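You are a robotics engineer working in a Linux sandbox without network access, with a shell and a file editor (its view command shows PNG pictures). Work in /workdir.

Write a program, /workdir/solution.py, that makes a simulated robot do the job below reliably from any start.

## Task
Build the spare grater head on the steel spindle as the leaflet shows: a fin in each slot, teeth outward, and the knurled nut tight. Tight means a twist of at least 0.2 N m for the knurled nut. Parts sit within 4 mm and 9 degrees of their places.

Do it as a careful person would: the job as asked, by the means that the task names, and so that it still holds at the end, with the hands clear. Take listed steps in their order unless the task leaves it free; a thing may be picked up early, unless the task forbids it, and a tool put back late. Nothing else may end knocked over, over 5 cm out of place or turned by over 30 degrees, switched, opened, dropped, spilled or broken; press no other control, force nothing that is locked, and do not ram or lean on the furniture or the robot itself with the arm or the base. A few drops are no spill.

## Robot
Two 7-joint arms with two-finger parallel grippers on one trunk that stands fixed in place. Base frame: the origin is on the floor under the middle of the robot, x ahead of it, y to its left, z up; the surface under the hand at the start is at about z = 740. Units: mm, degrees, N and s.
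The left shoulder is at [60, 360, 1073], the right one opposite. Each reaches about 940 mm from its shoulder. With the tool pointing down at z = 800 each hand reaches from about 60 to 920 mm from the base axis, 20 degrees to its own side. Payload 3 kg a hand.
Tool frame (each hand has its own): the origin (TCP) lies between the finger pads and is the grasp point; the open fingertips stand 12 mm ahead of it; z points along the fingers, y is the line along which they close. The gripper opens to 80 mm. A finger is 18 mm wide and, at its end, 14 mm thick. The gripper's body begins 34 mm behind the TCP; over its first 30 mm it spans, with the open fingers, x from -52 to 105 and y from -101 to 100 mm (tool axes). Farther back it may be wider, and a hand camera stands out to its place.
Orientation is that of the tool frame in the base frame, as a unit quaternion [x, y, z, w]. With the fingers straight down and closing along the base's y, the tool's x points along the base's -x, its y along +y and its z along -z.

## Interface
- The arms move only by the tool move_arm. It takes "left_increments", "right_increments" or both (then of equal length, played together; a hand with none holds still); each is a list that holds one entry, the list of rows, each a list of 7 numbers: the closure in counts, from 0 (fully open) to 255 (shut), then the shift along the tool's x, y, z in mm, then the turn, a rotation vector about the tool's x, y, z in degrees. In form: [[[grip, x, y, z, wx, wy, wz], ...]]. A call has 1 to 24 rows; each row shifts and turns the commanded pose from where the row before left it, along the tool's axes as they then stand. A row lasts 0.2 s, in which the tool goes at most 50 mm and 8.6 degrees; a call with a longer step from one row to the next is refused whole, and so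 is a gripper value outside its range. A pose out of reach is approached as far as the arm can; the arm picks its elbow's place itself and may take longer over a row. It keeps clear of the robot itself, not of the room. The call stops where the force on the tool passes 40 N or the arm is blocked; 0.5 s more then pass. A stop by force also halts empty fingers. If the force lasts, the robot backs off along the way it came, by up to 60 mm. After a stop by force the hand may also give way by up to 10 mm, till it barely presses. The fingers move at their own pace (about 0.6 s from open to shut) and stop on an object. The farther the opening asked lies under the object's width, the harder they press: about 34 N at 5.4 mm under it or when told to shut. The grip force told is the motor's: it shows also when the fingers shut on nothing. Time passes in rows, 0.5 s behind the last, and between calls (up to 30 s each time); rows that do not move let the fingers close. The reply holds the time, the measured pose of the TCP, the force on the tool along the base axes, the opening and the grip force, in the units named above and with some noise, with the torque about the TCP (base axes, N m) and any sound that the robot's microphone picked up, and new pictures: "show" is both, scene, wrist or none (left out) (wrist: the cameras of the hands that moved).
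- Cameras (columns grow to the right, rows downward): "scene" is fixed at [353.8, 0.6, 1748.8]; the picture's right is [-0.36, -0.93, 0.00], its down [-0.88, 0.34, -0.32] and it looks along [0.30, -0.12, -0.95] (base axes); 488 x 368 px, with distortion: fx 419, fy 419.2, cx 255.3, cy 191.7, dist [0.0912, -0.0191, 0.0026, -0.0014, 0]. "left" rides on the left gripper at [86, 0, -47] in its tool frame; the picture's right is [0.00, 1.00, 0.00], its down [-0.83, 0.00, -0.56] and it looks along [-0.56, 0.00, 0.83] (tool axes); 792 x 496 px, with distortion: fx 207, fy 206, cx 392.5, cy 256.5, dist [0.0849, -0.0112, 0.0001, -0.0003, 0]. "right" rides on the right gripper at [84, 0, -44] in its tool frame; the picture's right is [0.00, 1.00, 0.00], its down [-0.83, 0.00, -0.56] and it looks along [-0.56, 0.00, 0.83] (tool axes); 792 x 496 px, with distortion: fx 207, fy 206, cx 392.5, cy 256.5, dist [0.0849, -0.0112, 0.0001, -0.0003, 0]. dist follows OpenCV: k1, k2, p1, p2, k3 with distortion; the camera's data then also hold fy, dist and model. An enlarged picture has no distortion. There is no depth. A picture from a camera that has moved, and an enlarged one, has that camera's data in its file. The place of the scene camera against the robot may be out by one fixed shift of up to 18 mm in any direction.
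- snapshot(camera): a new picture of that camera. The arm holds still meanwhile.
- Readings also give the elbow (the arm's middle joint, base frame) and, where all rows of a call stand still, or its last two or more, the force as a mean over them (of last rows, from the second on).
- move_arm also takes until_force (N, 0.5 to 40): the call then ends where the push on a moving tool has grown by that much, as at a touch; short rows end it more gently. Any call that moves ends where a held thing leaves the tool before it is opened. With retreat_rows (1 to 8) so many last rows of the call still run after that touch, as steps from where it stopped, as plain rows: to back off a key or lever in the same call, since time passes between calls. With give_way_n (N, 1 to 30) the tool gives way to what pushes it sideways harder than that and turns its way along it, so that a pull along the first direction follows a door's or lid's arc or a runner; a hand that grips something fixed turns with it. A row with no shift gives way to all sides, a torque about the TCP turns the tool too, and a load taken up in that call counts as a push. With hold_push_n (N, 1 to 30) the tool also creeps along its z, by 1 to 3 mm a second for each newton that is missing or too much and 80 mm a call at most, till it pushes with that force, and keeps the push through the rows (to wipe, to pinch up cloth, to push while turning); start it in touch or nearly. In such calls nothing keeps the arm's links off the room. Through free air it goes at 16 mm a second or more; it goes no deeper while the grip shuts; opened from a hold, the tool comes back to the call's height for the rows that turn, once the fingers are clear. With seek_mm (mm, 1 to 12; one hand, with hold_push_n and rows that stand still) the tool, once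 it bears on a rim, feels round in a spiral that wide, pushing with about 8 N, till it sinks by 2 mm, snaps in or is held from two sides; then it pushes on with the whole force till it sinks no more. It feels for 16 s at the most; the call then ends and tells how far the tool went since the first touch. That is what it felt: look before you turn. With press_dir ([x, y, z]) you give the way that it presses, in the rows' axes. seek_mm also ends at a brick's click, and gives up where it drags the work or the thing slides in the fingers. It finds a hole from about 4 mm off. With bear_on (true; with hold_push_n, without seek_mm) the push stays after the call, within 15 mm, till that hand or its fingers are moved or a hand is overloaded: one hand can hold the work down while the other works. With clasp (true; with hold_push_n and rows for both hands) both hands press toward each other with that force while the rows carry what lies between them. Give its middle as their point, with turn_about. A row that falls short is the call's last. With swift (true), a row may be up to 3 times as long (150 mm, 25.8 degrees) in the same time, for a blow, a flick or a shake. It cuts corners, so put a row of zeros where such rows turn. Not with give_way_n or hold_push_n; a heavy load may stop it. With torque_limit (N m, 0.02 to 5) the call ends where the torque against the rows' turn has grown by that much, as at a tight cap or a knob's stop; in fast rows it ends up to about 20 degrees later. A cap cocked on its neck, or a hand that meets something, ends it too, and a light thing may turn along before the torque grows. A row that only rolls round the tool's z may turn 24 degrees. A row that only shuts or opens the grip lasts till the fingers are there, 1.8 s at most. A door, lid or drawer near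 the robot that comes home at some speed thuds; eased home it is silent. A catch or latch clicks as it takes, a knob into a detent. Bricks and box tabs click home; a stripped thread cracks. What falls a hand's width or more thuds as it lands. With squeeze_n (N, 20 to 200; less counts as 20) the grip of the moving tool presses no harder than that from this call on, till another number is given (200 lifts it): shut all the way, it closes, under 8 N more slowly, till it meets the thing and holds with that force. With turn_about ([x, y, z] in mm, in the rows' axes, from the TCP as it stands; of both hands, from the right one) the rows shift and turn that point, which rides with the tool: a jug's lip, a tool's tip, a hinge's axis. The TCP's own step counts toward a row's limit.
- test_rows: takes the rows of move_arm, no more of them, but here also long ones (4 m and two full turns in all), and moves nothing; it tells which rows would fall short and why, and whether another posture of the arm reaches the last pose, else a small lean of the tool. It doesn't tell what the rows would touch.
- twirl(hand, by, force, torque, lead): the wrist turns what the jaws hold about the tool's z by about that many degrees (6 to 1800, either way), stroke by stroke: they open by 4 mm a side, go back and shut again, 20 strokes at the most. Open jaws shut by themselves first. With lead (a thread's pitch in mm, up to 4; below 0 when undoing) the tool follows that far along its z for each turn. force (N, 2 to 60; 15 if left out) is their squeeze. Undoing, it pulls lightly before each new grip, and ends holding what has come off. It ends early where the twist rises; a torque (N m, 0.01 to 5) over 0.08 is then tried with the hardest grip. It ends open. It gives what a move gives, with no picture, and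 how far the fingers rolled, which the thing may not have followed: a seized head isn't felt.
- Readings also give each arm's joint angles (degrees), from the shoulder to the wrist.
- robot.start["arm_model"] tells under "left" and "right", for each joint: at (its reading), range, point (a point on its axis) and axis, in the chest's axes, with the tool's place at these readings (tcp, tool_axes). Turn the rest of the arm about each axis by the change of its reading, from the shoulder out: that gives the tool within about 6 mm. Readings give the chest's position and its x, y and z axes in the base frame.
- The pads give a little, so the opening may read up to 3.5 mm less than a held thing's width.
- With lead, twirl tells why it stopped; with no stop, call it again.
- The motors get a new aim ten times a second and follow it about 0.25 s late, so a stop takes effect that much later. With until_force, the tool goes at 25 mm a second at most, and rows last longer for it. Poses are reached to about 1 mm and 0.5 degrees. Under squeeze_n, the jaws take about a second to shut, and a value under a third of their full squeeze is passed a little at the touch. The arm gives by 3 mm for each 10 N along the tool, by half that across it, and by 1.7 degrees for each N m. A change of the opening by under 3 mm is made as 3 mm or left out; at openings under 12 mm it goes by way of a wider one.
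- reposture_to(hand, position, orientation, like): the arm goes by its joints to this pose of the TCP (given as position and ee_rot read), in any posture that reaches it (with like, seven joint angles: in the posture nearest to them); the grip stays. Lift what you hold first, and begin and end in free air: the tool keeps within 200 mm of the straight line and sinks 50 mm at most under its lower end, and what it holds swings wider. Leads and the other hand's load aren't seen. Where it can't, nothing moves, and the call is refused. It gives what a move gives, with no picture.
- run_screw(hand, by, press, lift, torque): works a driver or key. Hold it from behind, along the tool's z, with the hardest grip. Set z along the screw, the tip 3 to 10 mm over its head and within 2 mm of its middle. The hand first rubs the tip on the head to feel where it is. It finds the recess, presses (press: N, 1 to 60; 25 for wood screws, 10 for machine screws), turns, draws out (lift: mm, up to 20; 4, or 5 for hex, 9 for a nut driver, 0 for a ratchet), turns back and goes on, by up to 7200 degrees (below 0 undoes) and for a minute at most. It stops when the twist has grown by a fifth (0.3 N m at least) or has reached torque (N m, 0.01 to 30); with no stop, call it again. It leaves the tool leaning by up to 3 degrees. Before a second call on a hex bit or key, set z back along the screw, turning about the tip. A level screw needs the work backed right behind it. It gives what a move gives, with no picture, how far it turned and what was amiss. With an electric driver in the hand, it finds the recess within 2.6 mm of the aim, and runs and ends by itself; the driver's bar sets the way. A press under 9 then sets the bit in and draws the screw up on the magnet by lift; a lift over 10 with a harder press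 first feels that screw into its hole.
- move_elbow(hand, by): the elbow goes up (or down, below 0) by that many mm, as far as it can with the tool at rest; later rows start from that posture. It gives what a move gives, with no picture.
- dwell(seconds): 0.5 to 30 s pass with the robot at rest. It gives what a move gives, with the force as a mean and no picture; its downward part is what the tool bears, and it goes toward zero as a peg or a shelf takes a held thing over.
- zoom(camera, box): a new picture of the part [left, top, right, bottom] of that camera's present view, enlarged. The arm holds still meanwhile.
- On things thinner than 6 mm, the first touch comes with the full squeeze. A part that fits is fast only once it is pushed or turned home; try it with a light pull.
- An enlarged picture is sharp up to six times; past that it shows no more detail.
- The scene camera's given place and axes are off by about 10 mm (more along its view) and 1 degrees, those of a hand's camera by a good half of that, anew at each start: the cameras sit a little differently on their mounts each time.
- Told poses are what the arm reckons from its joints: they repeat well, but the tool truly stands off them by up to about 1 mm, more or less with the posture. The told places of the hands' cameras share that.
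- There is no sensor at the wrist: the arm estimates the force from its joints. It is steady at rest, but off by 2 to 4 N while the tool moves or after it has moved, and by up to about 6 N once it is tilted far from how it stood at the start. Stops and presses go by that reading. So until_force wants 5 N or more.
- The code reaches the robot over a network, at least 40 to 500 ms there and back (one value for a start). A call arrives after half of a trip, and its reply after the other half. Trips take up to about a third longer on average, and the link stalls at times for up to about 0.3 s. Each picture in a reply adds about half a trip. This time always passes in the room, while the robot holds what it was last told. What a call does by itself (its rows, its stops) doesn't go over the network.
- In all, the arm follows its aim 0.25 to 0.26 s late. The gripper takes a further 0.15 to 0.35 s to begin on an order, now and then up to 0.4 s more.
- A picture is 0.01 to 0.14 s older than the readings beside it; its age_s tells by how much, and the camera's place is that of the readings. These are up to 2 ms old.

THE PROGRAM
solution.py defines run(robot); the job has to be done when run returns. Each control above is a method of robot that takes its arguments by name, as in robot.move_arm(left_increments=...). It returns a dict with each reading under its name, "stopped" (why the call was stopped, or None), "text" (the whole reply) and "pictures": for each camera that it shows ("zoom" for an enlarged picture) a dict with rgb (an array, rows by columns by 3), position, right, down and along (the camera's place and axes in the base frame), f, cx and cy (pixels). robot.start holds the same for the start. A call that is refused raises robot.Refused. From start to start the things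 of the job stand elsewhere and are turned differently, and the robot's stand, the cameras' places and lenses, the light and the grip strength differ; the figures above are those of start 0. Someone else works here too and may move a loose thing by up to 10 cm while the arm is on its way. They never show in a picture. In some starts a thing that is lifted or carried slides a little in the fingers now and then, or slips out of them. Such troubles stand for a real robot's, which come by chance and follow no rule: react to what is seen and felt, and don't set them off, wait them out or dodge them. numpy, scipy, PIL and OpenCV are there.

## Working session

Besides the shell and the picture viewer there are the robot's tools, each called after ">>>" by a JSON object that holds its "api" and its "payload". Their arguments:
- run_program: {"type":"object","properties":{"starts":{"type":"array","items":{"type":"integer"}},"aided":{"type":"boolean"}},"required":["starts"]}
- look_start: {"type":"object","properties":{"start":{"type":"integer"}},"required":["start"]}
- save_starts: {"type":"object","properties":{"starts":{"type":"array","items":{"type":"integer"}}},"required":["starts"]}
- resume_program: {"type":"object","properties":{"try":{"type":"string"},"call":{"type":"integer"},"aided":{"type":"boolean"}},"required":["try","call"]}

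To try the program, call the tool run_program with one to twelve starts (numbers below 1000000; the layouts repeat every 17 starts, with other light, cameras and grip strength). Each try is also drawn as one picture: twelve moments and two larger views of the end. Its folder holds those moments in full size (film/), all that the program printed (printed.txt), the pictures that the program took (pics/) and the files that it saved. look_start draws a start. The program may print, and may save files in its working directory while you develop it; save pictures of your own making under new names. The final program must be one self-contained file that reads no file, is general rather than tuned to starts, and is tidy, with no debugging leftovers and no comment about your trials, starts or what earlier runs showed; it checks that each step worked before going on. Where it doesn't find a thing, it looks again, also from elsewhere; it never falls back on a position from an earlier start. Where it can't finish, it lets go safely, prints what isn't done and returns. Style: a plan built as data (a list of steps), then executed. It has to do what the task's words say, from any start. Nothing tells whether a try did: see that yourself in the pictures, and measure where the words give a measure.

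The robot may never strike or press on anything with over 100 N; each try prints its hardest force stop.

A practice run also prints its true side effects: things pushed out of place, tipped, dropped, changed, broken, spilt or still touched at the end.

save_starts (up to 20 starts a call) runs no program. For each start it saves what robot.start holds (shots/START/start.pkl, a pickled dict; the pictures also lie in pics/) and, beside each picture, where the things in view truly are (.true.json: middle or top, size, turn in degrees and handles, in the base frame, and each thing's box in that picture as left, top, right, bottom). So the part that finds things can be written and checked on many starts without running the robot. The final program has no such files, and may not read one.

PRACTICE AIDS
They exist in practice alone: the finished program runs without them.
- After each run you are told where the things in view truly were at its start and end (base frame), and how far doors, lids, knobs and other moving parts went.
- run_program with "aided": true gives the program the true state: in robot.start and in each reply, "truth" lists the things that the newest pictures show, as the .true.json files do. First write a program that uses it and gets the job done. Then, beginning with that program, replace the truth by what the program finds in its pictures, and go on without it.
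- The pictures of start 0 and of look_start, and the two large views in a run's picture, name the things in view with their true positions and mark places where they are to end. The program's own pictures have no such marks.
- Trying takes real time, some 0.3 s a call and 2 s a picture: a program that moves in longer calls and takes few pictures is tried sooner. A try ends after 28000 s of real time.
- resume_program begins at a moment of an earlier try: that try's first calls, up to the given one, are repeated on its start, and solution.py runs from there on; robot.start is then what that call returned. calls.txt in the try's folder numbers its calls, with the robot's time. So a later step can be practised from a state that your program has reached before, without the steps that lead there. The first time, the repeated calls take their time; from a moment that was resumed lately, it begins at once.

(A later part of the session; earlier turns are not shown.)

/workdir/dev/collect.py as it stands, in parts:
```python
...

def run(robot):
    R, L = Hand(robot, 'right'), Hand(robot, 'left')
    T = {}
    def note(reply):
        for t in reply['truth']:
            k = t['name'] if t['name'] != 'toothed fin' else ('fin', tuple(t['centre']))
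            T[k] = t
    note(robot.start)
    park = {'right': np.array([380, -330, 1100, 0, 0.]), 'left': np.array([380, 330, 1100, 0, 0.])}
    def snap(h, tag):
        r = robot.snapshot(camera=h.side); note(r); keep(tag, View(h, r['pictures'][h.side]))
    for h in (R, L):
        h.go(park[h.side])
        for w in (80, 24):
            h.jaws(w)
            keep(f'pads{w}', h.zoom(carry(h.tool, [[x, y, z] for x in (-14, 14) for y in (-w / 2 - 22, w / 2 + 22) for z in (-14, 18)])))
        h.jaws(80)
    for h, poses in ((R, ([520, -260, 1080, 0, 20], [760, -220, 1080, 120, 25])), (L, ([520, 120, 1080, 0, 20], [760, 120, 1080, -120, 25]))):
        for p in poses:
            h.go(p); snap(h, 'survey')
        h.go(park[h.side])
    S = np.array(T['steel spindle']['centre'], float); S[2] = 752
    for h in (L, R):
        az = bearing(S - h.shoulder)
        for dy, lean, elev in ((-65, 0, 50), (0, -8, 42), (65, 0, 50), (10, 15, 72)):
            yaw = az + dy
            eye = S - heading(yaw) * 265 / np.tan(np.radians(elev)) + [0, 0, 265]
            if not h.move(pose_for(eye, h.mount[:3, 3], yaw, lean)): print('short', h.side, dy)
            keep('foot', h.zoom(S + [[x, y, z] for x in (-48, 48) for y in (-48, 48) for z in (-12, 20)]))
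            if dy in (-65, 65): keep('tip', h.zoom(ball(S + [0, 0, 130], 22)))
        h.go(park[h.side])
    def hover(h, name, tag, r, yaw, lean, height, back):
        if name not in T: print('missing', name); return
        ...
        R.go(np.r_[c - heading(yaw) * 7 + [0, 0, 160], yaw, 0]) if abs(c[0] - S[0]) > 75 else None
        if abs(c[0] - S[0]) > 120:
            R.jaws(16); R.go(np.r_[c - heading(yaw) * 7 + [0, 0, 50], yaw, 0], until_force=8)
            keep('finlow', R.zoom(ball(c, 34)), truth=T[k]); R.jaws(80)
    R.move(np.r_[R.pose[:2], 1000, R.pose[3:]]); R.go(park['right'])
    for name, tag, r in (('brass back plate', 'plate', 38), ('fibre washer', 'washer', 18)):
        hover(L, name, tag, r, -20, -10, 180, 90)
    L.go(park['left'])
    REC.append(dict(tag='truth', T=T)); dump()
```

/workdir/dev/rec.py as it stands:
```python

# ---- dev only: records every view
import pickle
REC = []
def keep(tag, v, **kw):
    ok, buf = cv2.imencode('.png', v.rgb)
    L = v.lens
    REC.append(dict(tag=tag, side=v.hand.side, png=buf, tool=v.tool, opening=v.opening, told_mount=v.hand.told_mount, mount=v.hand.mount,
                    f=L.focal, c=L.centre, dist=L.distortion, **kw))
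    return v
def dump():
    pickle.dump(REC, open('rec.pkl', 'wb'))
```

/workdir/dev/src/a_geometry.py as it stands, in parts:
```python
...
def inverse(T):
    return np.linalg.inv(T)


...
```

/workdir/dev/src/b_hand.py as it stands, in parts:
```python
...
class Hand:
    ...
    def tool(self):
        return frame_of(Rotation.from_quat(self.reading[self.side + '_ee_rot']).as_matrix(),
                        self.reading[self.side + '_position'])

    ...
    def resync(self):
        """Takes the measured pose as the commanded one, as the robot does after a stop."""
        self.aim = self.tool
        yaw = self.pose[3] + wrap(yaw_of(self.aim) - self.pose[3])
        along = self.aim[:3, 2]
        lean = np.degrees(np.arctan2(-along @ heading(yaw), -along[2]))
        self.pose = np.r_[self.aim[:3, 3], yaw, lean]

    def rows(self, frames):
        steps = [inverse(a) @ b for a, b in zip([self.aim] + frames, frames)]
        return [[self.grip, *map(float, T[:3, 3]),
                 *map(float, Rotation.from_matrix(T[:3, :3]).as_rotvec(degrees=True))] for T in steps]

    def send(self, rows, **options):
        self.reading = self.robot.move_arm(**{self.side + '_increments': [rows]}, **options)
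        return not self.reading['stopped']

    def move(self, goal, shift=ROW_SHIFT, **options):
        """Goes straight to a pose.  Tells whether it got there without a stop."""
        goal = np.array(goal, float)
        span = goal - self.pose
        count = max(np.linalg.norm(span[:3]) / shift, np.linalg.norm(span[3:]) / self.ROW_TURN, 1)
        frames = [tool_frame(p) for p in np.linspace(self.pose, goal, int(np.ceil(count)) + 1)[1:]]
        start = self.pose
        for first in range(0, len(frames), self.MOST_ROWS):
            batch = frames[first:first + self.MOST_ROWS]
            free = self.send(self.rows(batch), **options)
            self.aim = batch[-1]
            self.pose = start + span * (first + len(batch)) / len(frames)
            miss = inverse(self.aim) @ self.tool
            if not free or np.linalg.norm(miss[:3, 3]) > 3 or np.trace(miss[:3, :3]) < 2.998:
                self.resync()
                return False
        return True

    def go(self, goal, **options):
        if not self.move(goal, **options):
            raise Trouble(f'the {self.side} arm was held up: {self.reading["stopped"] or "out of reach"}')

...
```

View /workdir/tmp/m.png

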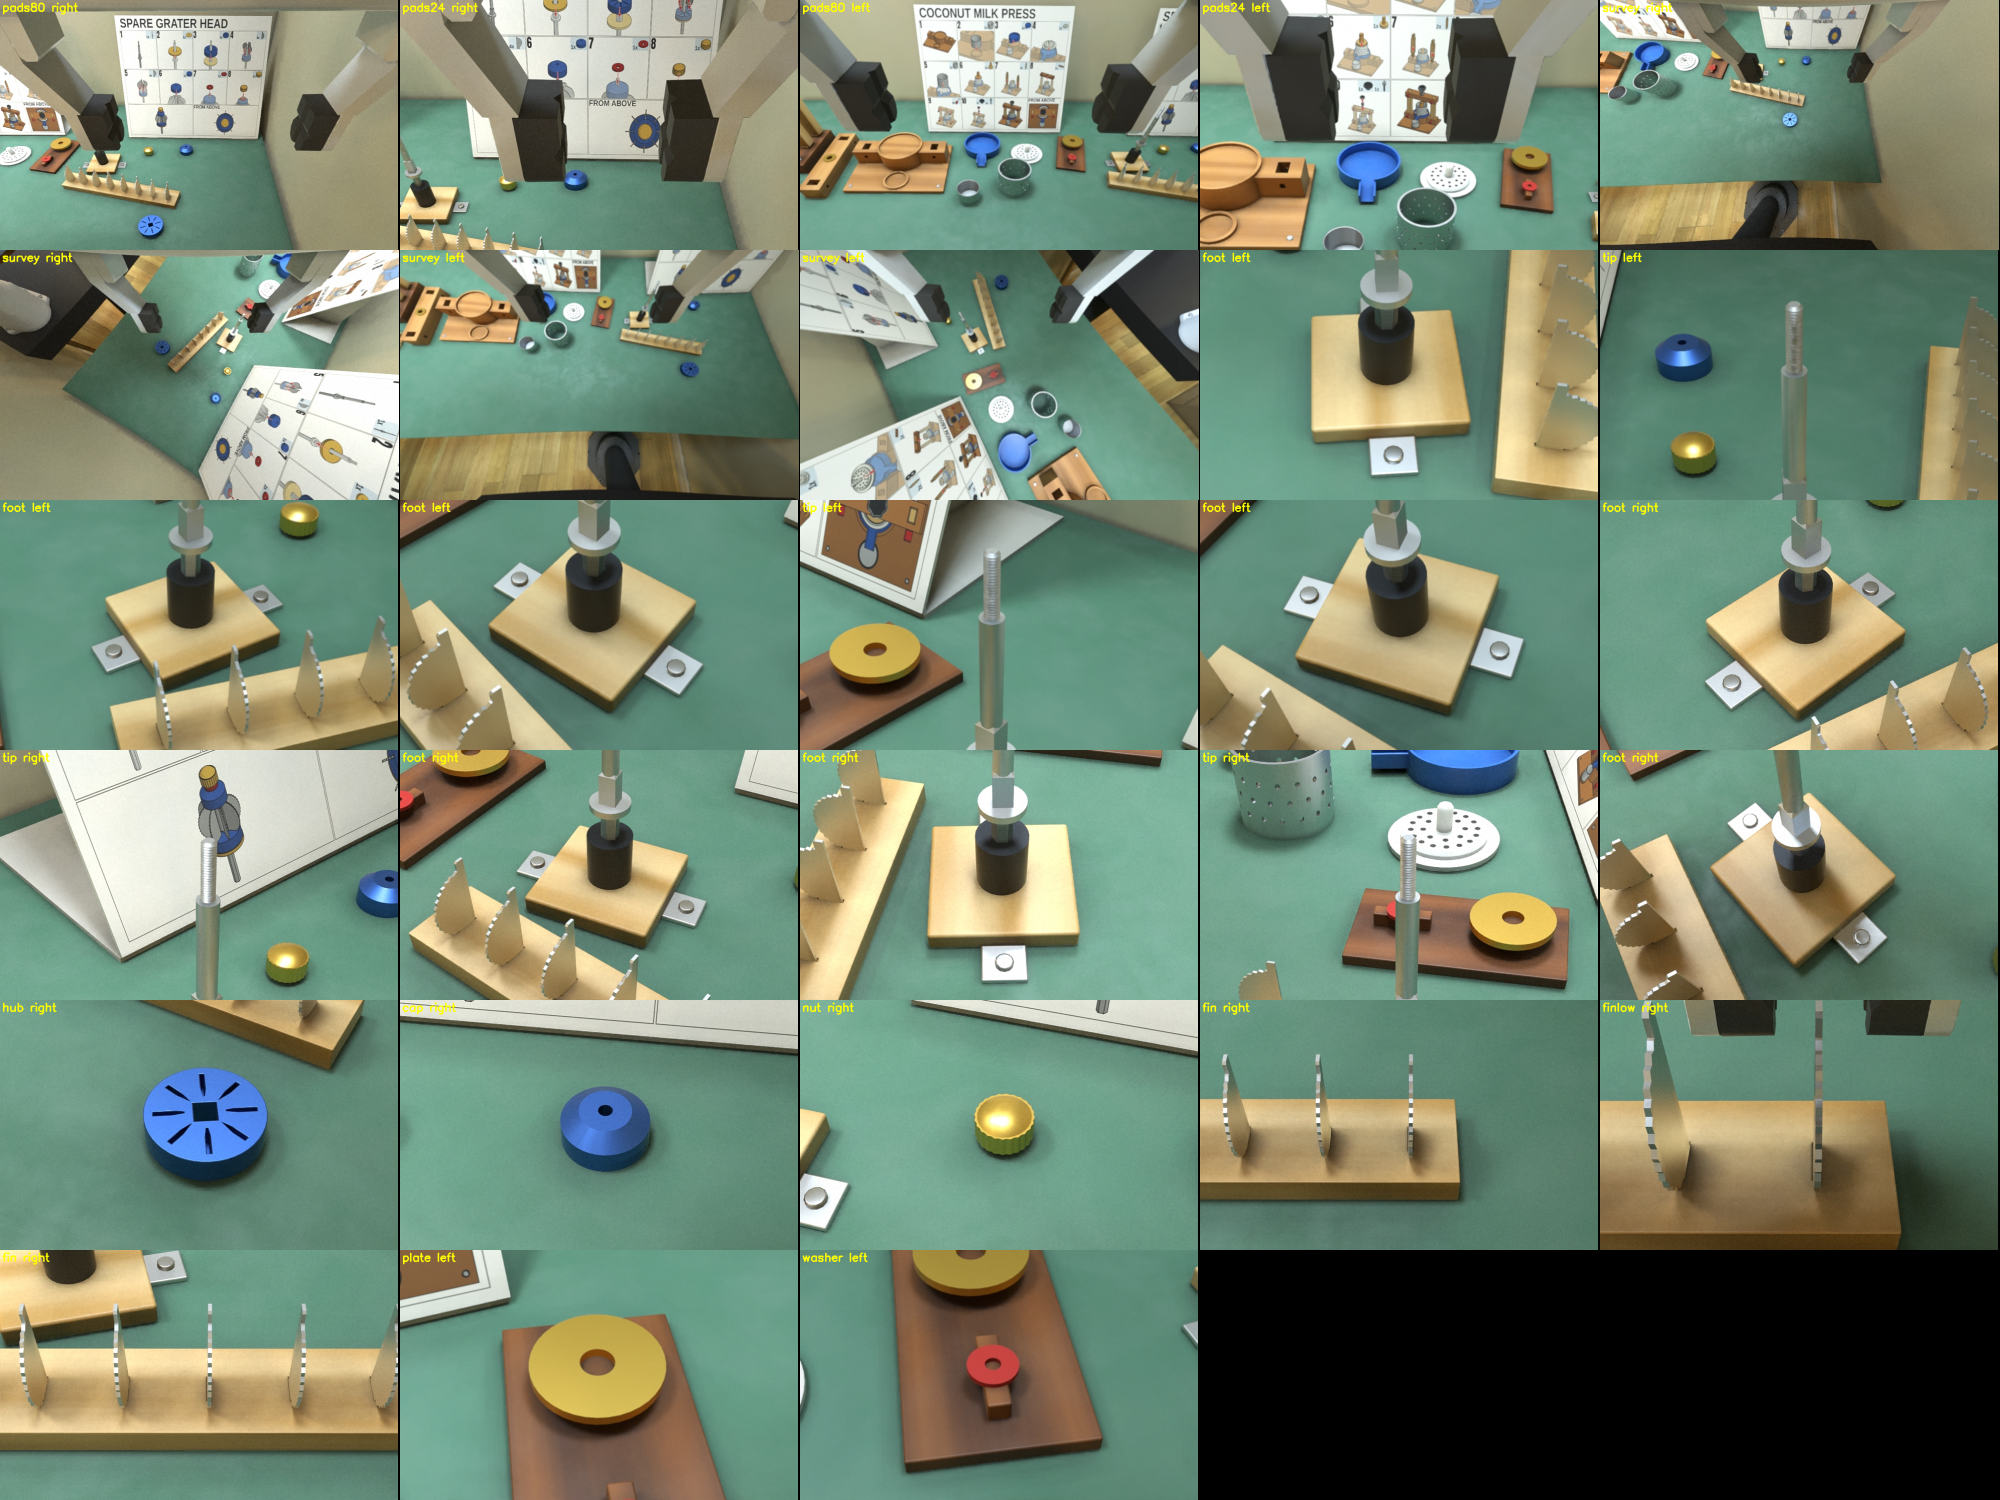

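View /workdir/runs/012_start0/film.png

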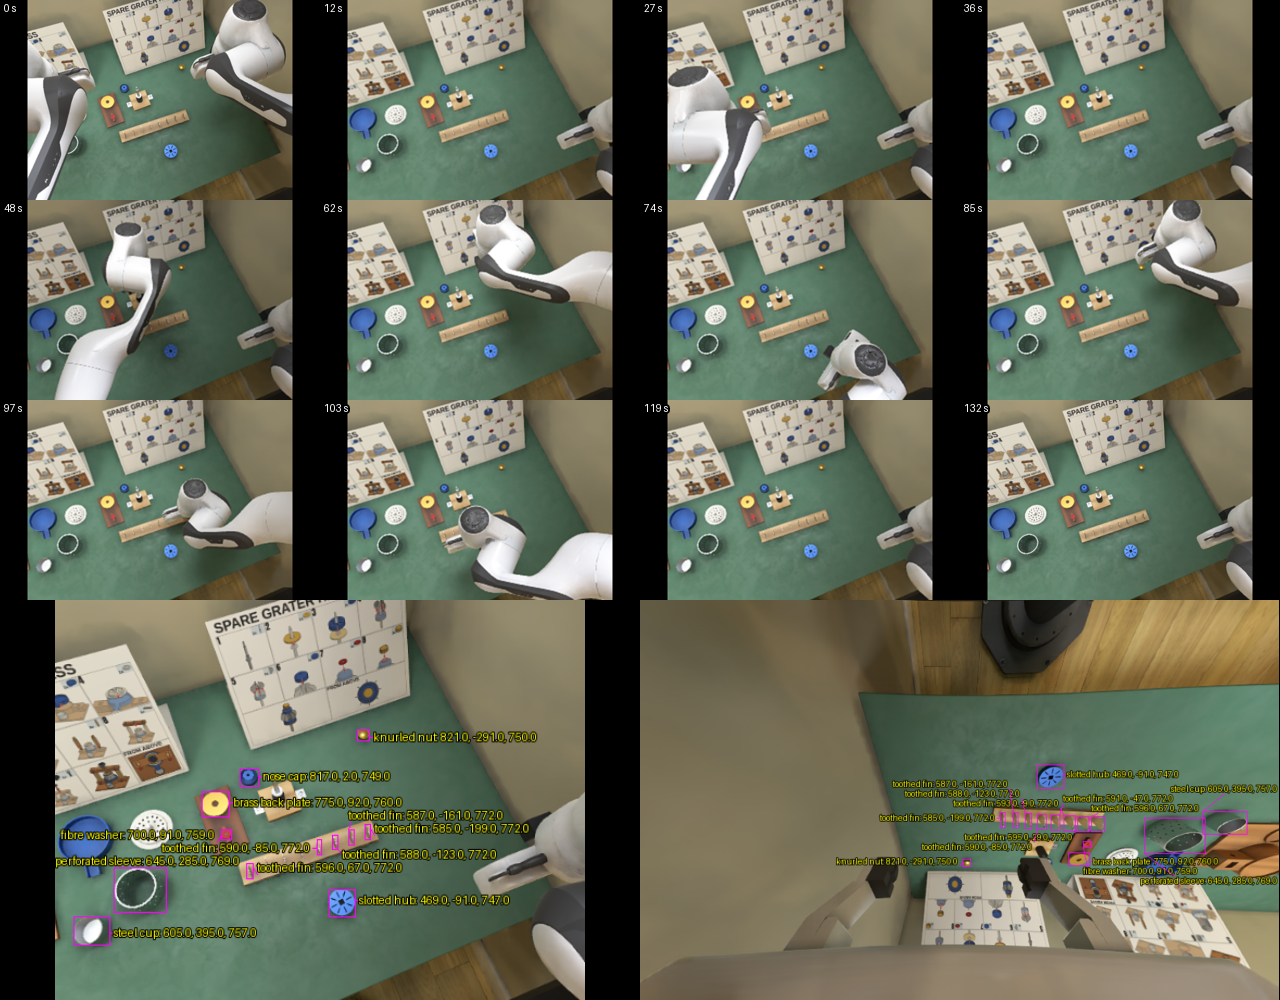

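```bash
cd /workdir; python3 - <<'EOF'
s=open('dev/src/b_hand.py').read()
s=s.replace("""            miss = inverse(self.aim) @ self.tool
            if not free or np.linalg.norm(miss[:3, 3]) > 3 or np.trace(miss[:3, :3]) < 2.998:
                self.resync()
""","""            if free and not self.arrived():
                print('MISS', np.round(self.pose, 1), self.tool[:3, 3], self.reading[self.side + '_joint angles'], self.reading['text'].split('chest axes')[-1][50:])  #DEV
                free = self.send(self.rows([self.aim] * 2))
                print('  then', self.tool[:3, 3], self.arrived())  #DEV
            if not (free and self.arrived()):
                self.resync()
""")
s=s.replace("""    def move(self, goal""","""    def arrived(self):
        miss = inverse(self.aim) @ self.tool
        return np.linalg.norm(miss[:3, 3]) < 3 and np.trace(miss[:3, :3]) > 2.998

    def move(self, goal""")
s=s.replace("""        if not self.move(goal, **options):
            raise""","""        if not (self.move(goal, **options) or not self.reading['stopped'] and self.move(goal, **options)):
            raise""")
open('dev/src/b_hand.py','w').write(s)
s=open('dev/collect.py').read()
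s=s.replace("(10, 15, 72)","(10, 0, 70)").replace("def run(robot):","def run(robot):\n    try: run1(robot)\n    finally: dump()\n\ndef run1(robot):").replace("    note(robot.start)\n","    note(robot.start); REC.append(dict(tag='truth', T=T))\n").replace("    REC.append(dict(tag='truth', T=T)); dump()\n","")
open('dev/collect.py','w').write(s)
EOF
cat dev/src/a_geometry.py dev/src/b_hand.py dev/rec.py dev/collect.py > solution.py
```

```text
(no output)
```

>>> {"api": "run_program", "payload": {"starts": [0,1,2,3,4,5,6,7,8,10,11,12], "aided": true}}

```text
start 0: the program ran to its end; ended at 132 s after 85 calls; force stops 0; side effects: none; picture: runs/013_start0/film.png
truly, at the start (base frame, mm): brass back plate middle [775.0, 92.0, 760.0], turned 1.0 degrees; slotted hub middle [469.0, -91.0, 747.0], turned -175.0 degrees; toothed fin middle [596.0, 67.0, 772.0], turned 178.0 degrees; toothed fin middle [595.0, 29.0, 772.0], turned 178.0 degrees; toothed fin middle [593.0, -9.0, 772.0], turned 178.0 degrees; toothed fin middle [591.0, -47.0, 772.0], turned 178.0 degrees; toothed fin middle [590.0, -85.0, 772.0], turned 178.0 degrees; toothed fin middle [588.0, -123.0, 772.0], turned 178.0 degrees; toothed fin middle [587.0, -161.0, 772.0], turned 178.0 degrees; toothed fin middle [585.0, -199.0, 772.0], turned 178.0 degrees; nose cap middle [817.0, 2.0, 749.0], turned -125.0 degrees; fibre washer middle [700.0, 91.0, 759.0], turned 1.0 degrees; knurled nut middle [821.0, -291.0, 750.0], turned -31.0 degrees; steel spindle middle [735.0, -45.0, 825.0], turned -90.0 degrees; fin holder middle [597.0, -66.0, 747.0], turned -92.0 degrees; perforated sleeve middle [645.0, 285.0, 769.0], turned 0.0 degrees
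truly, at the end (base frame, mm): brass back plate middle [775.0, 92.0, 760.0], turned 1.0 degrees; slotted hub middle [469.0, -91.0, 747.0], turned -175.0 degrees; toothed fin middle [596.0, 67.0, 772.0], turned 178.0 degrees; toothed fin middle [595.0, 29.0, 772.0], turned 178.0 degrees; toothed fin middle [593.0, -9.0, 772.0], turned 178.0 degrees; toothed fin middle [591.0, -47.0, 772.0], turned 178.0 degrees; toothed fin middle [590.0, -85.0, 772.0], turned 178.0 degrees; toothed fin middle [588.0, -123.0, 772.0], turned 178.0 degrees; toothed fin middle [587.0, -161.0, 772.0], turned 178.0 degrees; toothed fin middle [585.0, -199.0, 772.0], turned 178.0 degrees; nose cap middle [817.0, 2.0, 749.0], turned -125.0 degrees; fibre washer middle [700.0, 91.0, 759.0], turned 1.0 degrees; knurled nut middle [821.0, -291.0, 750.0], turned -31.0 degrees; steel cup middle [605.0, 395.0, 757.0], turned 0.0 degrees; perforated sleeve middle [645.0, 285.0, 769.0], turned 0.0 degrees

start 1: the program ran to its end; ended at 115 s after 77 calls; force stops 0; side effects: none; picture: runs/013_start1/film.png
truly, at the start (base frame, mm): brass back plate middle [606.0, 74.0, 760.0], turned 10.0 degrees; slotted hub middle [699.0, -168.0, 747.0], turned 116.0 degrees; toothed fin middle [528.0, -59.0, 772.0], turned 178.0 degrees; toothed fin middle [527.0, -97.0, 772.0], turned 178.0 degrees; toothed fin middle [526.0, -135.0, 772.0], turned 178.0 degrees; toothed fin middle [525.0, -173.0, 772.0], turned 178.0 degrees; toothed fin middle [524.0, -211.0, 772.0], turned 178.0 degrees; toothed fin middle [523.0, -249.0, 772.0], turned 178.0 degrees; toothed fin middle [522.0, -287.0, 772.0], turned 178.0 degrees; toothed fin middle [521.0, -325.0, 772.0], turned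 178.0 degrees; nose cap middle [398.0, -33.0, 749.0], turned -46.0 degrees; fibre washer middle [532.0, 61.0, 759.0], turned 10.0 degrees; knurled nut middle [683.0, -246.0, 750.0], turned -114.0 degrees; perforated sleeve middle [545.0, 235.0, 769.0], turned 0.0 degrees; washer rest middle [571.0, 68.0, 749.0], turned -80.0 degrees; steel spindle middle [635.0, -95.0, 825.0], turned -90.0 degrees
truly, at the end (base frame, mm): brass back plate middle [606.0, 74.0, 760.0], turned 10.0 degrees; slotted hub middle [699.0, -168.0, 747.0], turned 116.0 degrees; toothed fin middle [528.0, -59.0, 772.0], turned 178.0 degrees; toothed fin middle [527.0, -97.0, 772.0], turned 178.0 degrees; toothed fin middle [526.0, -135.0, 772.0], turned 178.0 degrees; toothed fin middle [525.0, -173.0, 772.0], turned 178.0 degrees; toothed fin middle [524.0, -211.0, 772.0], turned 178.0 degrees; toothed fin middle [523.0, -249.0, 772.0], turned 178.0 degrees; toothed fin middle [522.0, -287.0, 772.0], turned 178.0 degrees; toothed fin middle [521.0, -325.0, 772.0], turned 178.0 degrees; nose cap middle [398.0, -33.0, 749.0], turned -46.0 degrees; fibre washer middle [532.0, 61.0, 759.0], turned 10.0 degrees; knurled nut middle [683.0, -246.0, 750.0], turned -114.0 degrees; steel cup middle [505.0, 345.0, 757.0], turned 0.0 degrees; perforated sleeve middle [545.0, 235.0, 769.0], turned 0.0 degrees; fin holder middle [531.0, -193.0, 747.0], turned -92.0 degrees

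start 2: the program ran to its end; ended at 127 s after 85 calls; force stops 0; side effects: none; picture: runs/013_start2/film.png
truly, at the start (base frame, mm): brass back plate middle [762.0, 122.0, 760.0], turned -1.0 degrees; slotted hub middle [584.0, -277.0, 747.0], turned -144.0 degrees; toothed fin middle [596.0, 81.0, 772.0], turned 173.0 degrees; toothed fin middle [591.0, 43.0, 772.0], turned 173.0 degrees; toothed fin middle [586.0, 6.0, 772.0], turned 173.0 degrees; toothed fin middle [582.0, -32.0, 772.0], turned 173.0 degrees; toothed fin middle [577.0, -70.0, 772.0], turned 173.0 degrees; toothed fin middle [573.0, -108.0, 772.0], turned 173.0 degrees; toothed fin middle [568.0, -145.0, 772.0], turned 173.0 degrees; toothed fin middle [563.0, -183.0, 772.0], turned 173.0 degrees; nose cap middle [807.0, -266.0, 749.0], turned 93.0 degrees; fibre washer middle [687.0, 124.0, 759.0], turned -1.0 degrees; knurled nut middle [738.0, -236.0, 750.0], turned -32.0 degrees; perforated sleeve middle [645.0, 285.0, 769.0], turned 0.0 degrees; steel spindle middle [735.0, -45.0, 825.0], turned -90.0 degrees; washer rest middle [727.0, 123.0, 749.0], turned -91.0 degrees
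truly, at the end (base frame, mm): brass back plate middle [762.0, 122.0, 760.0], turned -1.0 degrees; slotted hub middle [584.0, -277.0, 747.0], turned -144.0 degrees; toothed fin middle [596.0, 81.0, 772.0], turned 173.0 degrees; toothed fin middle [591.0, 43.0, 772.0], turned 173.0 degrees; toothed fin middle [586.0, 6.0, 772.0], turned 173.0 degrees; toothed fin middle [582.0, -32.0, 772.0], turned 173.0 degrees; toothed fin middle [577.0, -70.0, 772.0], turned 173.0 degrees; toothed fin middle [573.0, -108.0, 772.0], turned 173.0 degrees; toothed fin middle [568.0, -145.0, 772.0], turned 173.0 degrees; toothed fin middle [563.0, -183.0, 772.0], turned 173.0 degrees; nose cap middle [807.0, -266.0, 749.0], turned 93.0 degrees; fibre washer middle [687.0, 124.0, 759.0], turned -1.0 degrees; knurled nut middle [738.0, -236.0, 750.0], turned -32.0 degrees; steel cup middle [605.0, 395.0, 757.0], turned 0.0 degrees; perforated sleeve middle [645.0, 285.0, 769.0], turned 0.0 degrees

start 3: the program ran to its end; ended at 125 s after 86 calls; force stops 0; side effects: none; picture: runs/013_start3/film.png
truly, at the start (base frame, mm): brass back plate middle [803.0, 87.0, 760.0], turned 1.0 degrees; slotted hub middle [719.0, -345.0, 747.0], turned 164.0 degrees; toothed fin middle [587.0, 144.0, 772.0], turned -175.0 degrees; toothed fin middle [591.0, 106.0, 772.0], turned -175.0 degrees; toothed fin middle [594.0, 68.0, 772.0], turned -175.0 degrees; toothed fin middle [597.0, 30.0, 772.0], turned -175.0 degrees; toothed fin middle [600.0, -7.0, 772.0], turned -175.0 degrees; toothed fin middle [603.0, -45.0, 772.0], turned -175.0 degrees; toothed fin middle [606.0, -83.0, 772.0], turned -175.0 degrees; toothed fin middle [609.0, -121.0, 772.0], turned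 -175.0 degrees; nose cap middle [761.0, -260.0, 749.0], turned 164.0 degrees; fibre washer middle [728.0, 85.0, 759.0], turned 1.0 degrees; knurled nut middle [529.0, -141.0, 750.0], turned -130.0 degrees; perforated sleeve middle [645.0, 235.0, 769.0], turned 0.0 degrees; steel cup middle [605.0, 345.0, 757.0], turned 0.0 degrees; fin holder middle [605.0, 12.0, 747.0], turned -85.0 degrees
truly, at the end (base frame, mm): brass back plate middle [803.0, 87.0, 760.0], turned 1.0 degrees; slotted hub middle [719.0, -345.0, 747.0], turned 164.0 degrees; toothed fin middle [587.0, 144.0, 772.0], turned -175.0 degrees; toothed fin middle [591.0, 106.0, 772.0], turned -175.0 degrees; toothed fin middle [594.0, 68.0, 772.0], turned -175.0 degrees; toothed fin middle [597.0, 30.0, 772.0], turned -175.0 degrees; toothed fin middle [600.0, -7.0, 772.0], turned -175.0 degrees; toothed fin middle [603.0, -45.0, 772.0], turned -175.0 degrees; toothed fin middle [606.0, -83.0, 772.0], turned -175.0 degrees; toothed fin middle [609.0, -121.0, 772.0], turned -175.0 degrees; nose cap middle [761.0, -260.0, 749.0], turned 164.0 degrees; fibre washer middle [728.0, 85.0, 759.0], turned 1.0 degrees; knurled nut middle [529.0, -141.0, 750.0], turned -130.0 degrees; steel cup middle [605.0, 345.0, 757.0], turned 0.0 degrees; perforated sleeve middle [645.0, 235.0, 769.0], turned 0.0 degrees
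MISS [726.1 -90.2 969.5 -24.    0. ] [718.3 -94.4 969.9] [32.4, 67.6, 8.2, 26.0, -7.5, 86.6, 15.5] 0]]
  then [718.5 -94.4 969.8] False
short left 10

start 4: the program ran to its end; ended at 142 s after 85 calls; force stops 0; side effects: none; picture: runs/013_start4/film.png
truly, at the start (base frame, mm): brass back plate middle [735.0, 72.0, 760.0], turned 2.0 degrees; slotted hub middle [471.0, -198.0, 747.0], turned 35.0 degrees; toothed fin middle [537.0, 157.0, 772.0], turned -174.0 degrees; toothed fin middle [540.0, 120.0, 772.0], turned -174.0 degrees; toothed fin middle [544.0, 82.0, 772.0], turned -174.0 degrees; toothed fin middle [548.0, 44.0, 772.0], turned -174.0 degrees; toothed fin middle [551.0, 6.0, 772.0], turned -174.0 degrees; toothed fin middle [555.0, -32.0, 772.0], turned -174.0 degrees; toothed fin middle [559.0, -69.0, 772.0], turned -174.0 degrees; toothed fin middle [562.0, -107.0, 772.0], turned -174.0 degrees; nose cap middle [752.0, -132.0, 749.0], turned -115.0 degrees; fibre washer middle [660.0, 69.0, 759.0], turned 2.0 degrees; knurled nut middle [690.0, -307.0, 750.0], turned 40.0 degrees; perforated sleeve middle [595.0, 285.0, 769.0], turned 0.0 degrees; drain disc middle [725.0, 240.0, 755.0], turned 0.0 degrees; steel cup middle [555.0, 395.0, 757.0], turned 0.0 degrees
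truly, at the end (base frame, mm): brass back plate middle [735.0, 72.0, 760.0], turned 2.0 degrees; slotted hub middle [471.0, -198.0, 747.0], turned 35.0 degrees; toothed fin middle [537.0, 157.0, 772.0], turned -174.0 degrees; toothed fin middle [540.0, 120.0, 772.0], turned -174.0 degrees; toothed fin middle [544.0, 82.0, 772.0], turned -174.0 degrees; toothed fin middle [548.0, 44.0, 772.0], turned -174.0 degrees; toothed fin middle [551.0, 6.0, 772.0], turned -174.0 degrees; toothed fin middle [555.0, -32.0, 772.0], turned -174.0 degrees; toothed fin middle [559.0, -69.0, 772.0], turned -174.0 degrees; toothed fin middle [562.0, -107.0, 772.0], turned -174.0 degrees; nose cap middle [752.0, -132.0, 749.0], turned -115.0 degrees; fibre washer middle [660.0, 69.0, 759.0], turned 2.0 degrees; knurled nut middle [690.0, -307.0, 750.0], turned 40.0 degrees; steel cup middle [555.0, 395.0, 757.0], turned 0.0 degrees; perforated sleeve middle [595.0, 285.0, 769.0], turned 0.0 degrees

start 5: the program ran to its end; ended at 119 s after 85 calls; force stops 0; side effects: none; picture: runs/013_start5/film.png
truly, at the start (base frame, mm): brass back plate middle [727.0, 130.0, 760.0], turned 4.0 degrees; slotted hub middle [603.0, -307.0, 747.0], turned 165.0 degrees; toothed fin middle [537.0, 124.0, 772.0], turned -177.0 degrees; toothed fin middle [538.0, 86.0, 772.0], turned -177.0 degrees; toothed fin middle [540.0, 48.0, 772.0], turned -177.0 degrees; toothed fin middle [542.0, 10.0, 772.0], turned -177.0 degrees; toothed fin middle [544.0, -28.0, 772.0], turned -177.0 degrees; toothed fin middle [546.0, -66.0, 772.0], turned -177.0 degrees; toothed fin middle [547.0, -104.0, 772.0], turned -177.0 degrees; toothed fin middle [549.0, -142.0, 772.0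], turned -177.0 degrees; nose cap middle [626.0, -147.0, 749.0], turned 87.0 degrees; fibre washer middle [652.0, 125.0, 759.0], turned 4.0 degrees; knurled nut middle [434.0, -79.0, 750.0], turned -71.0 degrees; perforated sleeve middle [595.0, 285.0, 769.0], turned 0.0 degrees; washer rest middle [692.0, 128.0, 749.0], turned -86.0 degrees; drain disc middle [725.0, 240.0, 755.0], turned 0.0 degrees
truly, at the end (base frame, mm): brass back plate middle [727.0, 130.0, 760.0], turned 4.0 degrees; slotted hub middle [603.0, -307.0, 747.0], turned 165.0 degrees; toothed fin middle [537.0, 124.0, 772.0], turned -177.0 degrees; toothed fin middle [538.0, 86.0, 772.0], turned -177.0 degrees; toothed fin middle [540.0, 48.0, 772.0], turned -177.0 degrees; toothed fin middle [542.0, 10.0, 772.0], turned -177.0 degrees; toothed fin middle [544.0, -28.0, 772.0], turned -177.0 degrees; toothed fin middle [546.0, -66.0, 772.0], turned -177.0 degrees; toothed fin middle [547.0, -104.0, 772.0], turned -177.0 degrees; toothed fin middle [549.0, -142.0, 772.0], turned -177.0 degrees; nose cap middle [626.0, -147.0, 749.0], turned 87.0 degrees; fibre washer middle [652.0, 125.0, 759.0], turned 4.0 degrees; knurled nut middle [434.0, -79.0, 750.0], turned -71.0 degrees; steel cup middle [555.0, 395.0, 757.0], turned 0.0 degrees; perforated sleeve middle [595.0, 285.0, 769.0], turned 0.0 degrees

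start 6: the program ran to its end; ended at 131 s after 85 calls; force stops 0; side effects: none; picture: runs/013_start6/film.png
truly, at the start (base frame, mm): brass back plate middle [762.0, 118.0, 760.0], turned -10.0 degrees; slotted hub middle [616.0, -328.0, 747.0], turned 104.0 degrees; toothed fin middle [553.0, 75.0, 772.0], turned 179.0 degrees; toothed fin middle [553.0, 37.0, 772.0], turned 179.0 degrees; toothed fin middle [552.0, -1.0, 772.0], turned 179.0 degrees; toothed fin middle [552.0, -39.0, 772.0], turned 179.0 degrees; toothed fin middle [551.0, -77.0, 772.0], turned 179.0 degrees; toothed fin middle [551.0, -115.0, 772.0], turned 179.0 degrees; toothed fin middle [551.0, -153.0, 772.0], turned 179.0 degrees; toothed fin middle [550.0, -191.0, 772.0], turned 179.0 degrees; nose cap middle [805.0, 17.0, 749.0], turned -39.0 degrees; fibre washer middle [688.0, 132.0, 759.0], turned -10.0 degrees; knurled nut middle [700.0, -261.0, 750.0], turned 130.0 degrees; steel spindle middle [685.0, -45.0, 825.0], turned -90.0 degrees; perforated sleeve middle [595.0, 285.0, 769.0], turned 0.0 degrees; head leaflet middle [913.0, -256.0, 873.0], turned -87.0 degrees
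truly, at the end (base frame, mm): brass back plate middle [762.0, 118.0, 760.0], turned -10.0 degrees; slotted hub middle [616.0, -328.0, 747.0], turned 104.0 degrees; toothed fin middle [553.0, 75.0, 772.0], turned 179.0 degrees; toothed fin middle [553.0, 37.0, 772.0], turned 179.0 degrees; toothed fin middle [552.0, -1.0, 772.0], turned 179.0 degrees; toothed fin middle [552.0, -39.0, 772.0], turned 179.0 degrees; toothed fin middle [551.0, -77.0, 772.0], turned 179.0 degrees; toothed fin middle [551.0, -115.0, 772.0], turned 179.0 degrees; toothed fin middle [551.0, -153.0, 772.0], turned 179.0 degrees; toothed fin middle [550.0, -191.0, 772.0], turned 179.0 degrees; nose cap middle [805.0, 17.0, 749.0], turned -39.0 degrees; fibre washer middle [688.0, 132.0, 759.0], turned -10.0 degrees; knurled nut middle [700.0, -261.0, 750.0], turned 130.0 degrees; steel cup middle [555.0, 395.0, 757.0], turned 0.0 degrees; perforated sleeve middle [595.0, 285.0, 769.0], turned 0.0 degrees

start 7: the program ran to its end; ended at 119 s after 87 calls; force stops 0; side effects: none; picture: runs/013_start7/film.png
truly, at the start (base frame, mm): brass back plate middle [819.0, 17.0, 760.0], turned 3.0 degrees; slotted hub middle [687.0, -353.0, 747.0], turned 97.0 degrees; toothed fin middle [528.0, 63.0, 772.0], turned -166.0 degrees; toothed fin middle [537.0, 26.0, 772.0], turned -166.0 degrees; toothed fin middle [547.0, -11.0, 772.0], turned -166.0 degrees; toothed fin middle [556.0, -48.0, 772.0], turned -166.0 degrees; toothed fin middle [565.0, -85.0, 772.0], turned -166.0 degrees; toothed fin middle [575.0, -122.0, 772.0], turned -166.0 degrees; toothed fin middle [584.0, -158.0, 772.0], turned -166.0 degrees; toothed fin middle [593.0, -195.0, 772.0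], turned -166.0 degrees; nose cap middle [775.0, -236.0, 749.0], turned -135.0 degrees; fibre washer middle [745.0, 14.0, 759.0], turned 3.0 degrees; knurled nut middle [600.0, -269.0, 750.0], turned -121.0 degrees; perforated sleeve middle [645.0, 235.0, 769.0], turned 0.0 degrees; steel cup middle [605.0, 345.0, 757.0], turned 0.0 degrees; drain disc middle [775.0, 190.0, 755.0], turned 0.0 degrees
truly, at the end (base frame, mm): brass back plate middle [819.0, 17.0, 760.0], turned 3.0 degrees; slotted hub middle [687.0, -353.0, 747.0], turned 97.0 degrees; toothed fin middle [528.0, 63.0, 772.0], turned -166.0 degrees; toothed fin middle [537.0, 26.0, 772.0], turned -166.0 degrees; toothed fin middle [547.0, -11.0, 772.0], turned -166.0 degrees; toothed fin middle [556.0, -48.0, 772.0], turned -166.0 degrees; toothed fin middle [565.0, -85.0, 772.0], turned -166.0 degrees; toothed fin middle [575.0, -122.0, 772.0], turned -166.0 degrees; toothed fin middle [584.0, -158.0, 772.0], turned -166.0 degrees; toothed fin middle [593.0, -195.0, 772.0], turned -166.0 degrees; nose cap middle [775.0, -236.0, 749.0], turned -135.0 degrees; fibre washer middle [745.0, 14.0, 759.0], turned 3.0 degrees; knurled nut middle [600.0, -269.0, 750.0], turned -121.0 degrees; steel cup middle [605.0, 345.0, 757.0], turned 0.0 degrees; perforated sleeve middle [645.0, 235.0, 769.0], turned 0.0 degrees
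MISS [ 380.  330. 1100.    0.    0.] [ 376.3  332.9 1092.3] [129.8, 62.7, -137.2, 152.0, 38.5, 84.2, -31.6] 0]]
  then [ 376.3  332.8 1092.3] False

start 8: the program ran to its end; ended at 147 s after 85 calls; force stops 0; side effects: none; picture: runs/013_start8/film.png
truly, at the start (base frame, mm): brass back plate middle [760.0, 43.0, 760.0], turned -19.0 degrees; slotted hub middle [541.0, -273.0, 747.0], turned -91.0 degrees; toothed fin middle [534.0, 116.0, 772.0], turned 176.0 degrees; toothed fin middle [531.0, 78.0, 772.0], turned 176.0 degrees; toothed fin middle [528.0, 40.0, 772.0], turned 176.0 degrees; toothed fin middle [525.0, 2.0, 772.0], turned 176.0 degrees; toothed fin middle [522.0, -35.0, 772.0], turned 176.0 degrees; toothed fin middle [520.0, -73.0, 772.0], turned 176.0 degrees; toothed fin middle [517.0, -111.0, 772.0], turned 176.0 degrees; toothed fin middle [514.0, -149.0, 772.0], turned 176.0 degrees; nose cap middle [634.0, -272.0, 749.0], turned -139.0 degrees; fibre washer middle [689.0, 67.0, 759.0], turned -19.0 degrees; knurled nut middle [760.0, -147.0, 750.0], turned 18.0 degrees; perforated sleeve middle [595.0, 235.0, 769.0], turned 0.0 degrees; drain disc middle [725.0, 190.0, 755.0], turned 0.0 degrees; washer rest middle [727.0, 54.0, 749.0], turned -109.0 degrees
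truly, at the end (base frame, mm): brass back plate middle [760.0, 43.0, 760.0], turned -19.0 degrees; slotted hub middle [541.0, -273.0, 747.0], turned -91.0 degrees; toothed fin middle [534.0, 116.0, 772.0], turned 176.0 degrees; toothed fin middle [531.0, 78.0, 772.0], turned 176.0 degrees; toothed fin middle [528.0, 40.0, 772.0], turned 176.0 degrees; toothed fin middle [525.0, 2.0, 772.0], turned 176.0 degrees; toothed fin middle [522.0, -35.0, 772.0], turned 176.0 degrees; toothed fin middle [520.0, -73.0, 772.0], turned 176.0 degrees; toothed fin middle [517.0, -111.0, 772.0], turned 176.0 degrees; toothed fin middle [514.0, -149.0, 772.0], turned 176.0 degrees; nose cap middle [634.0, -272.0, 749.0], turned -139.0 degrees; fibre washer middle [689.0, 67.0, 759.0], turned -19.0 degrees; knurled nut middle [760.0, -147.0, 750.0], turned 18.0 degrees; steel cup middle [555.0, 345.0, 757.0], turned 0.0 degrees; perforated sleeve middle [595.0, 235.0, 769.0], turned 0.0 degrees

start 10: the program ran to its end; ended at 140 s after 85 calls; force stops 0; side effects: none; picture: runs/013_start10/film.png
truly, at the start (base frame, mm): brass back plate middle [647.0, 137.0, 760.0], turned -1.0 degrees; slotted hub middle [623.0, -174.0, 747.0], turned 94.0 degrees; toothed fin middle [508.0, 51.0, 772.0], turned 177.0 degrees; toothed fin middle [505.0, 13.0, 772.0], turned 177.0 degrees; toothed fin middle [503.0, -25.0, 772.0], turned 177.0 degrees; toothed fin middle [501.0, -63.0, 772.0], turned 177.0 degrees; toothed fin middle [498.0, -101.0, 772.0], turned 177.0 degrees; toothed fin middle [496.0, -139.0, 772.0], turned 177.0 degrees; toothed fin middle [494.0, -177.0, 772.0], turned 177.0 degrees; toothed fin middle [492.0, -214.0, 772.0], turned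 177.0 degrees; nose cap middle [394.0, 47.0, 749.0], turned -104.0 degrees; fibre washer middle [572.0, 138.0, 759.0], turned -1.0 degrees; knurled nut middle [579.0, 54.0, 750.0], turned 94.0 degrees; washer rest middle [612.0, 137.0, 749.0], turned -91.0 degrees; drain disc middle [675.0, 240.0, 755.0], turned 0.0 degrees; perforated sleeve middle [545.0, 285.0, 769.0], turned 0.0 degrees
truly, at the end (base frame, mm): brass back plate middle [647.0, 137.0, 760.0], turned -1.0 degrees; slotted hub middle [623.0, -174.0, 747.0], turned 94.0 degrees; toothed fin middle [508.0, 51.0, 772.0], turned 177.0 degrees; toothed fin middle [505.0, 13.0, 772.0], turned 177.0 degrees; toothed fin middle [503.0, -25.0, 772.0], turned 177.0 degrees; toothed fin middle [501.0, -63.0, 772.0], turned 177.0 degrees; toothed fin middle [498.0, -101.0, 772.0], turned 177.0 degrees; toothed fin middle [496.0, -139.0, 772.0], turned 177.0 degrees; toothed fin middle [494.0, -177.0, 772.0], turned 177.0 degrees; toothed fin middle [492.0, -214.0, 772.0], turned 177.0 degrees; nose cap middle [394.0, 47.0, 749.0], turned -104.0 degrees; fibre washer middle [572.0, 138.0, 759.0], turned -1.0 degrees; knurled nut middle [579.0, 54.0, 750.0], turned 94.0 degrees; perforated sleeve middle [545.0, 285.0, 769.0], turned 0.0 degrees; steel cup middle [505.0, 395.0, 757.0], turned 0.0 degrees; fin holder middle [506.0, -82.0, 747.0], turned -93.0 degrees

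start 11: the program ran to its end; ended at 114 s after 77 calls; force stops 0; side effects: none; picture: runs/013_start11/film.png
truly, at the start (base frame, mm): brass back plate middle [624.0, 126.0, 760.0], turned 24.0 degrees; slotted hub middle [767.0, 67.0, 747.0], turned -98.0 degrees; toothed fin middle [547.0, -40.0, 772.0], turned -170.0 degrees; toothed fin middle [554.0, -77.0, 772.0], turned -170.0 degrees; toothed fin middle [561.0, -115.0, 772.0], turned -170.0 degrees; toothed fin middle [568.0, -152.0, 772.0], turned -170.0 degrees; toothed fin middle [574.0, -189.0, 772.0], turned -170.0 degrees; toothed fin middle [581.0, -227.0, 772.0], turned -170.0 degrees; toothed fin middle [588.0, -264.0, 772.0], turned -170.0 degrees; toothed fin middle [595.0, -302.0, 772.0], turned -170.0 degrees; nose cap middle [697.0, -162.0, 749.0], turned -12.0 degrees; fibre washer middle [556.0, 96.0, 759.0], turned 24.0 degrees; knurled nut middle [601.0, -369.0, 750.0], turned 163.0 degrees; perforated sleeve middle [595.0, 285.0, 769.0], turned 0.0 degrees; washer rest middle [592.0, 112.0, 749.0], turned -66.0 degrees; steel spindle middle [685.0, -45.0, 825.0], turned -90.0 degrees
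truly, at the end (base frame, mm): brass back plate middle [624.0, 126.0, 760.0], turned 24.0 degrees; slotted hub middle [767.0, 67.0, 747.0], turned -98.0 degrees; toothed fin middle [547.0, -40.0, 772.0], turned -170.0 degrees; toothed fin middle [554.0, -77.0, 772.0], turned -170.0 degrees; toothed fin middle [561.0, -115.0, 772.0], turned -170.0 degrees; toothed fin middle [568.0, -152.0, 772.0], turned -170.0 degrees; toothed fin middle [574.0, -189.0, 772.0], turned -170.0 degrees; toothed fin middle [581.0, -227.0, 772.0], turned -170.0 degrees; toothed fin middle [588.0, -264.0, 772.0], turned -170.0 degrees; toothed fin middle [595.0, -302.0, 772.0], turned -170.0 degrees; nose cap middle [697.0, -162.0, 749.0], turned -12.0 degrees; fibre washer middle [556.0, 96.0, 759.0], turned 24.0 degrees; knurled nut middle [601.0, -369.0, 750.0], turned 163.0 degrees; steel cup middle [555.0, 395.0, 757.0], turned 0.0 degrees; perforated sleeve middle [595.0, 285.0, 769.0], turned 0.0 degrees; fin holder middle [577.0, -170.0, 747.0], turned -80.0 degrees

start 12: the program ran to its end; ended at 110 s after 86 calls; force stops 0; side effects: none; picture: runs/013_start12/film.png
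truly, at the start (base frame, mm): brass back plate middle [713.0, 46.0, 760.0], turned -14.0 degrees; slotted hub middle [395.0, -85.0, 747.0], turned 36.0 degrees; toothed fin middle [501.0, 38.0, 772.0], turned -179.0 degrees; toothed fin middle [502.0, 0.0, 772.0], turned -179.0 degrees; toothed fin middle [502.0, -38.0, 772.0], turned -179.0 degrees; toothed fin middle [503.0, -76.0, 772.0], turned -179.0 degrees; toothed fin middle [503.0, -114.0, 772.0], turned -179.0 degrees; toothed fin middle [504.0, -152.0, 772.0], turned -179.0 degrees; toothed fin middle [504.0, -190.0, 772.0], turned -179.0 degrees; toothed fin middle [505.0, -228.0, 772.0], turned -179.0 degrees; nose cap middle [381.0, -218.0, 749.0], turned 28.0 degrees; fibre washer middle [641.0, 64.0, 759.0], turned -14.0 degrees; knurled nut middle [651.0, -206.0, 750.0], turned 141.0 degrees; perforated sleeve middle [545.0, 235.0, 769.0], turned 0.0 degrees; drain disc middle [675.0, 190.0, 755.0], turned 0.0 degrees; washer rest middle [679.0, 54.0, 749.0], turned -104.0 degrees
truly, at the end (base frame, mm): brass back plate middle [713.0, 46.0, 760.0], turned -14.0 degrees; slotted hub middle [395.0, -85.0, 747.0], turned 36.0 degrees; toothed fin middle [501.0, 38.0, 772.0], turned -179.0 degrees; toothed fin middle [502.0, 0.0, 772.0], turned -179.0 degrees; toothed fin middle [502.0, -38.0, 772.0], turned -179.0 degrees; toothed fin middle [503.0, -76.0, 772.0], turned -179.0 degrees; toothed fin middle [503.0, -114.0, 772.0], turned -179.0 degrees; toothed fin middle [504.0, -152.0, 772.0], turned -179.0 degrees; toothed fin middle [504.0, -190.0, 772.0], turned -179.0 degrees; toothed fin middle [505.0, -228.0, 772.0], turned -179.0 degrees; nose cap middle [381.0, -218.0, 749.0], turned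 28.0 degrees; fibre washer middle [641.0, 64.0, 759.0], turned -14.0 degrees; knurled nut middle [651.0, -206.0, 750.0], turned 141.0 degrees; steel cup middle [505.0, 345.0, 757.0], turned 0.0 degrees; perforated sleeve middle [545.0, 235.0, 769.0], turned 0.0 degrees; fin holder middle [510.0, -95.0, 747.0], turned -89.0 degrees
MISS [ 298.7 -254.4  939.    23.8  -10. ] [ 299.8 -253.7  990.2] [-31.8, -98.7, 59.7, 173.9, 68.4, 95.3, -49.1] 01, 0.0001, 1.0]]
  then [ 299.7 -253.9  990.2] False
short nose cap
```

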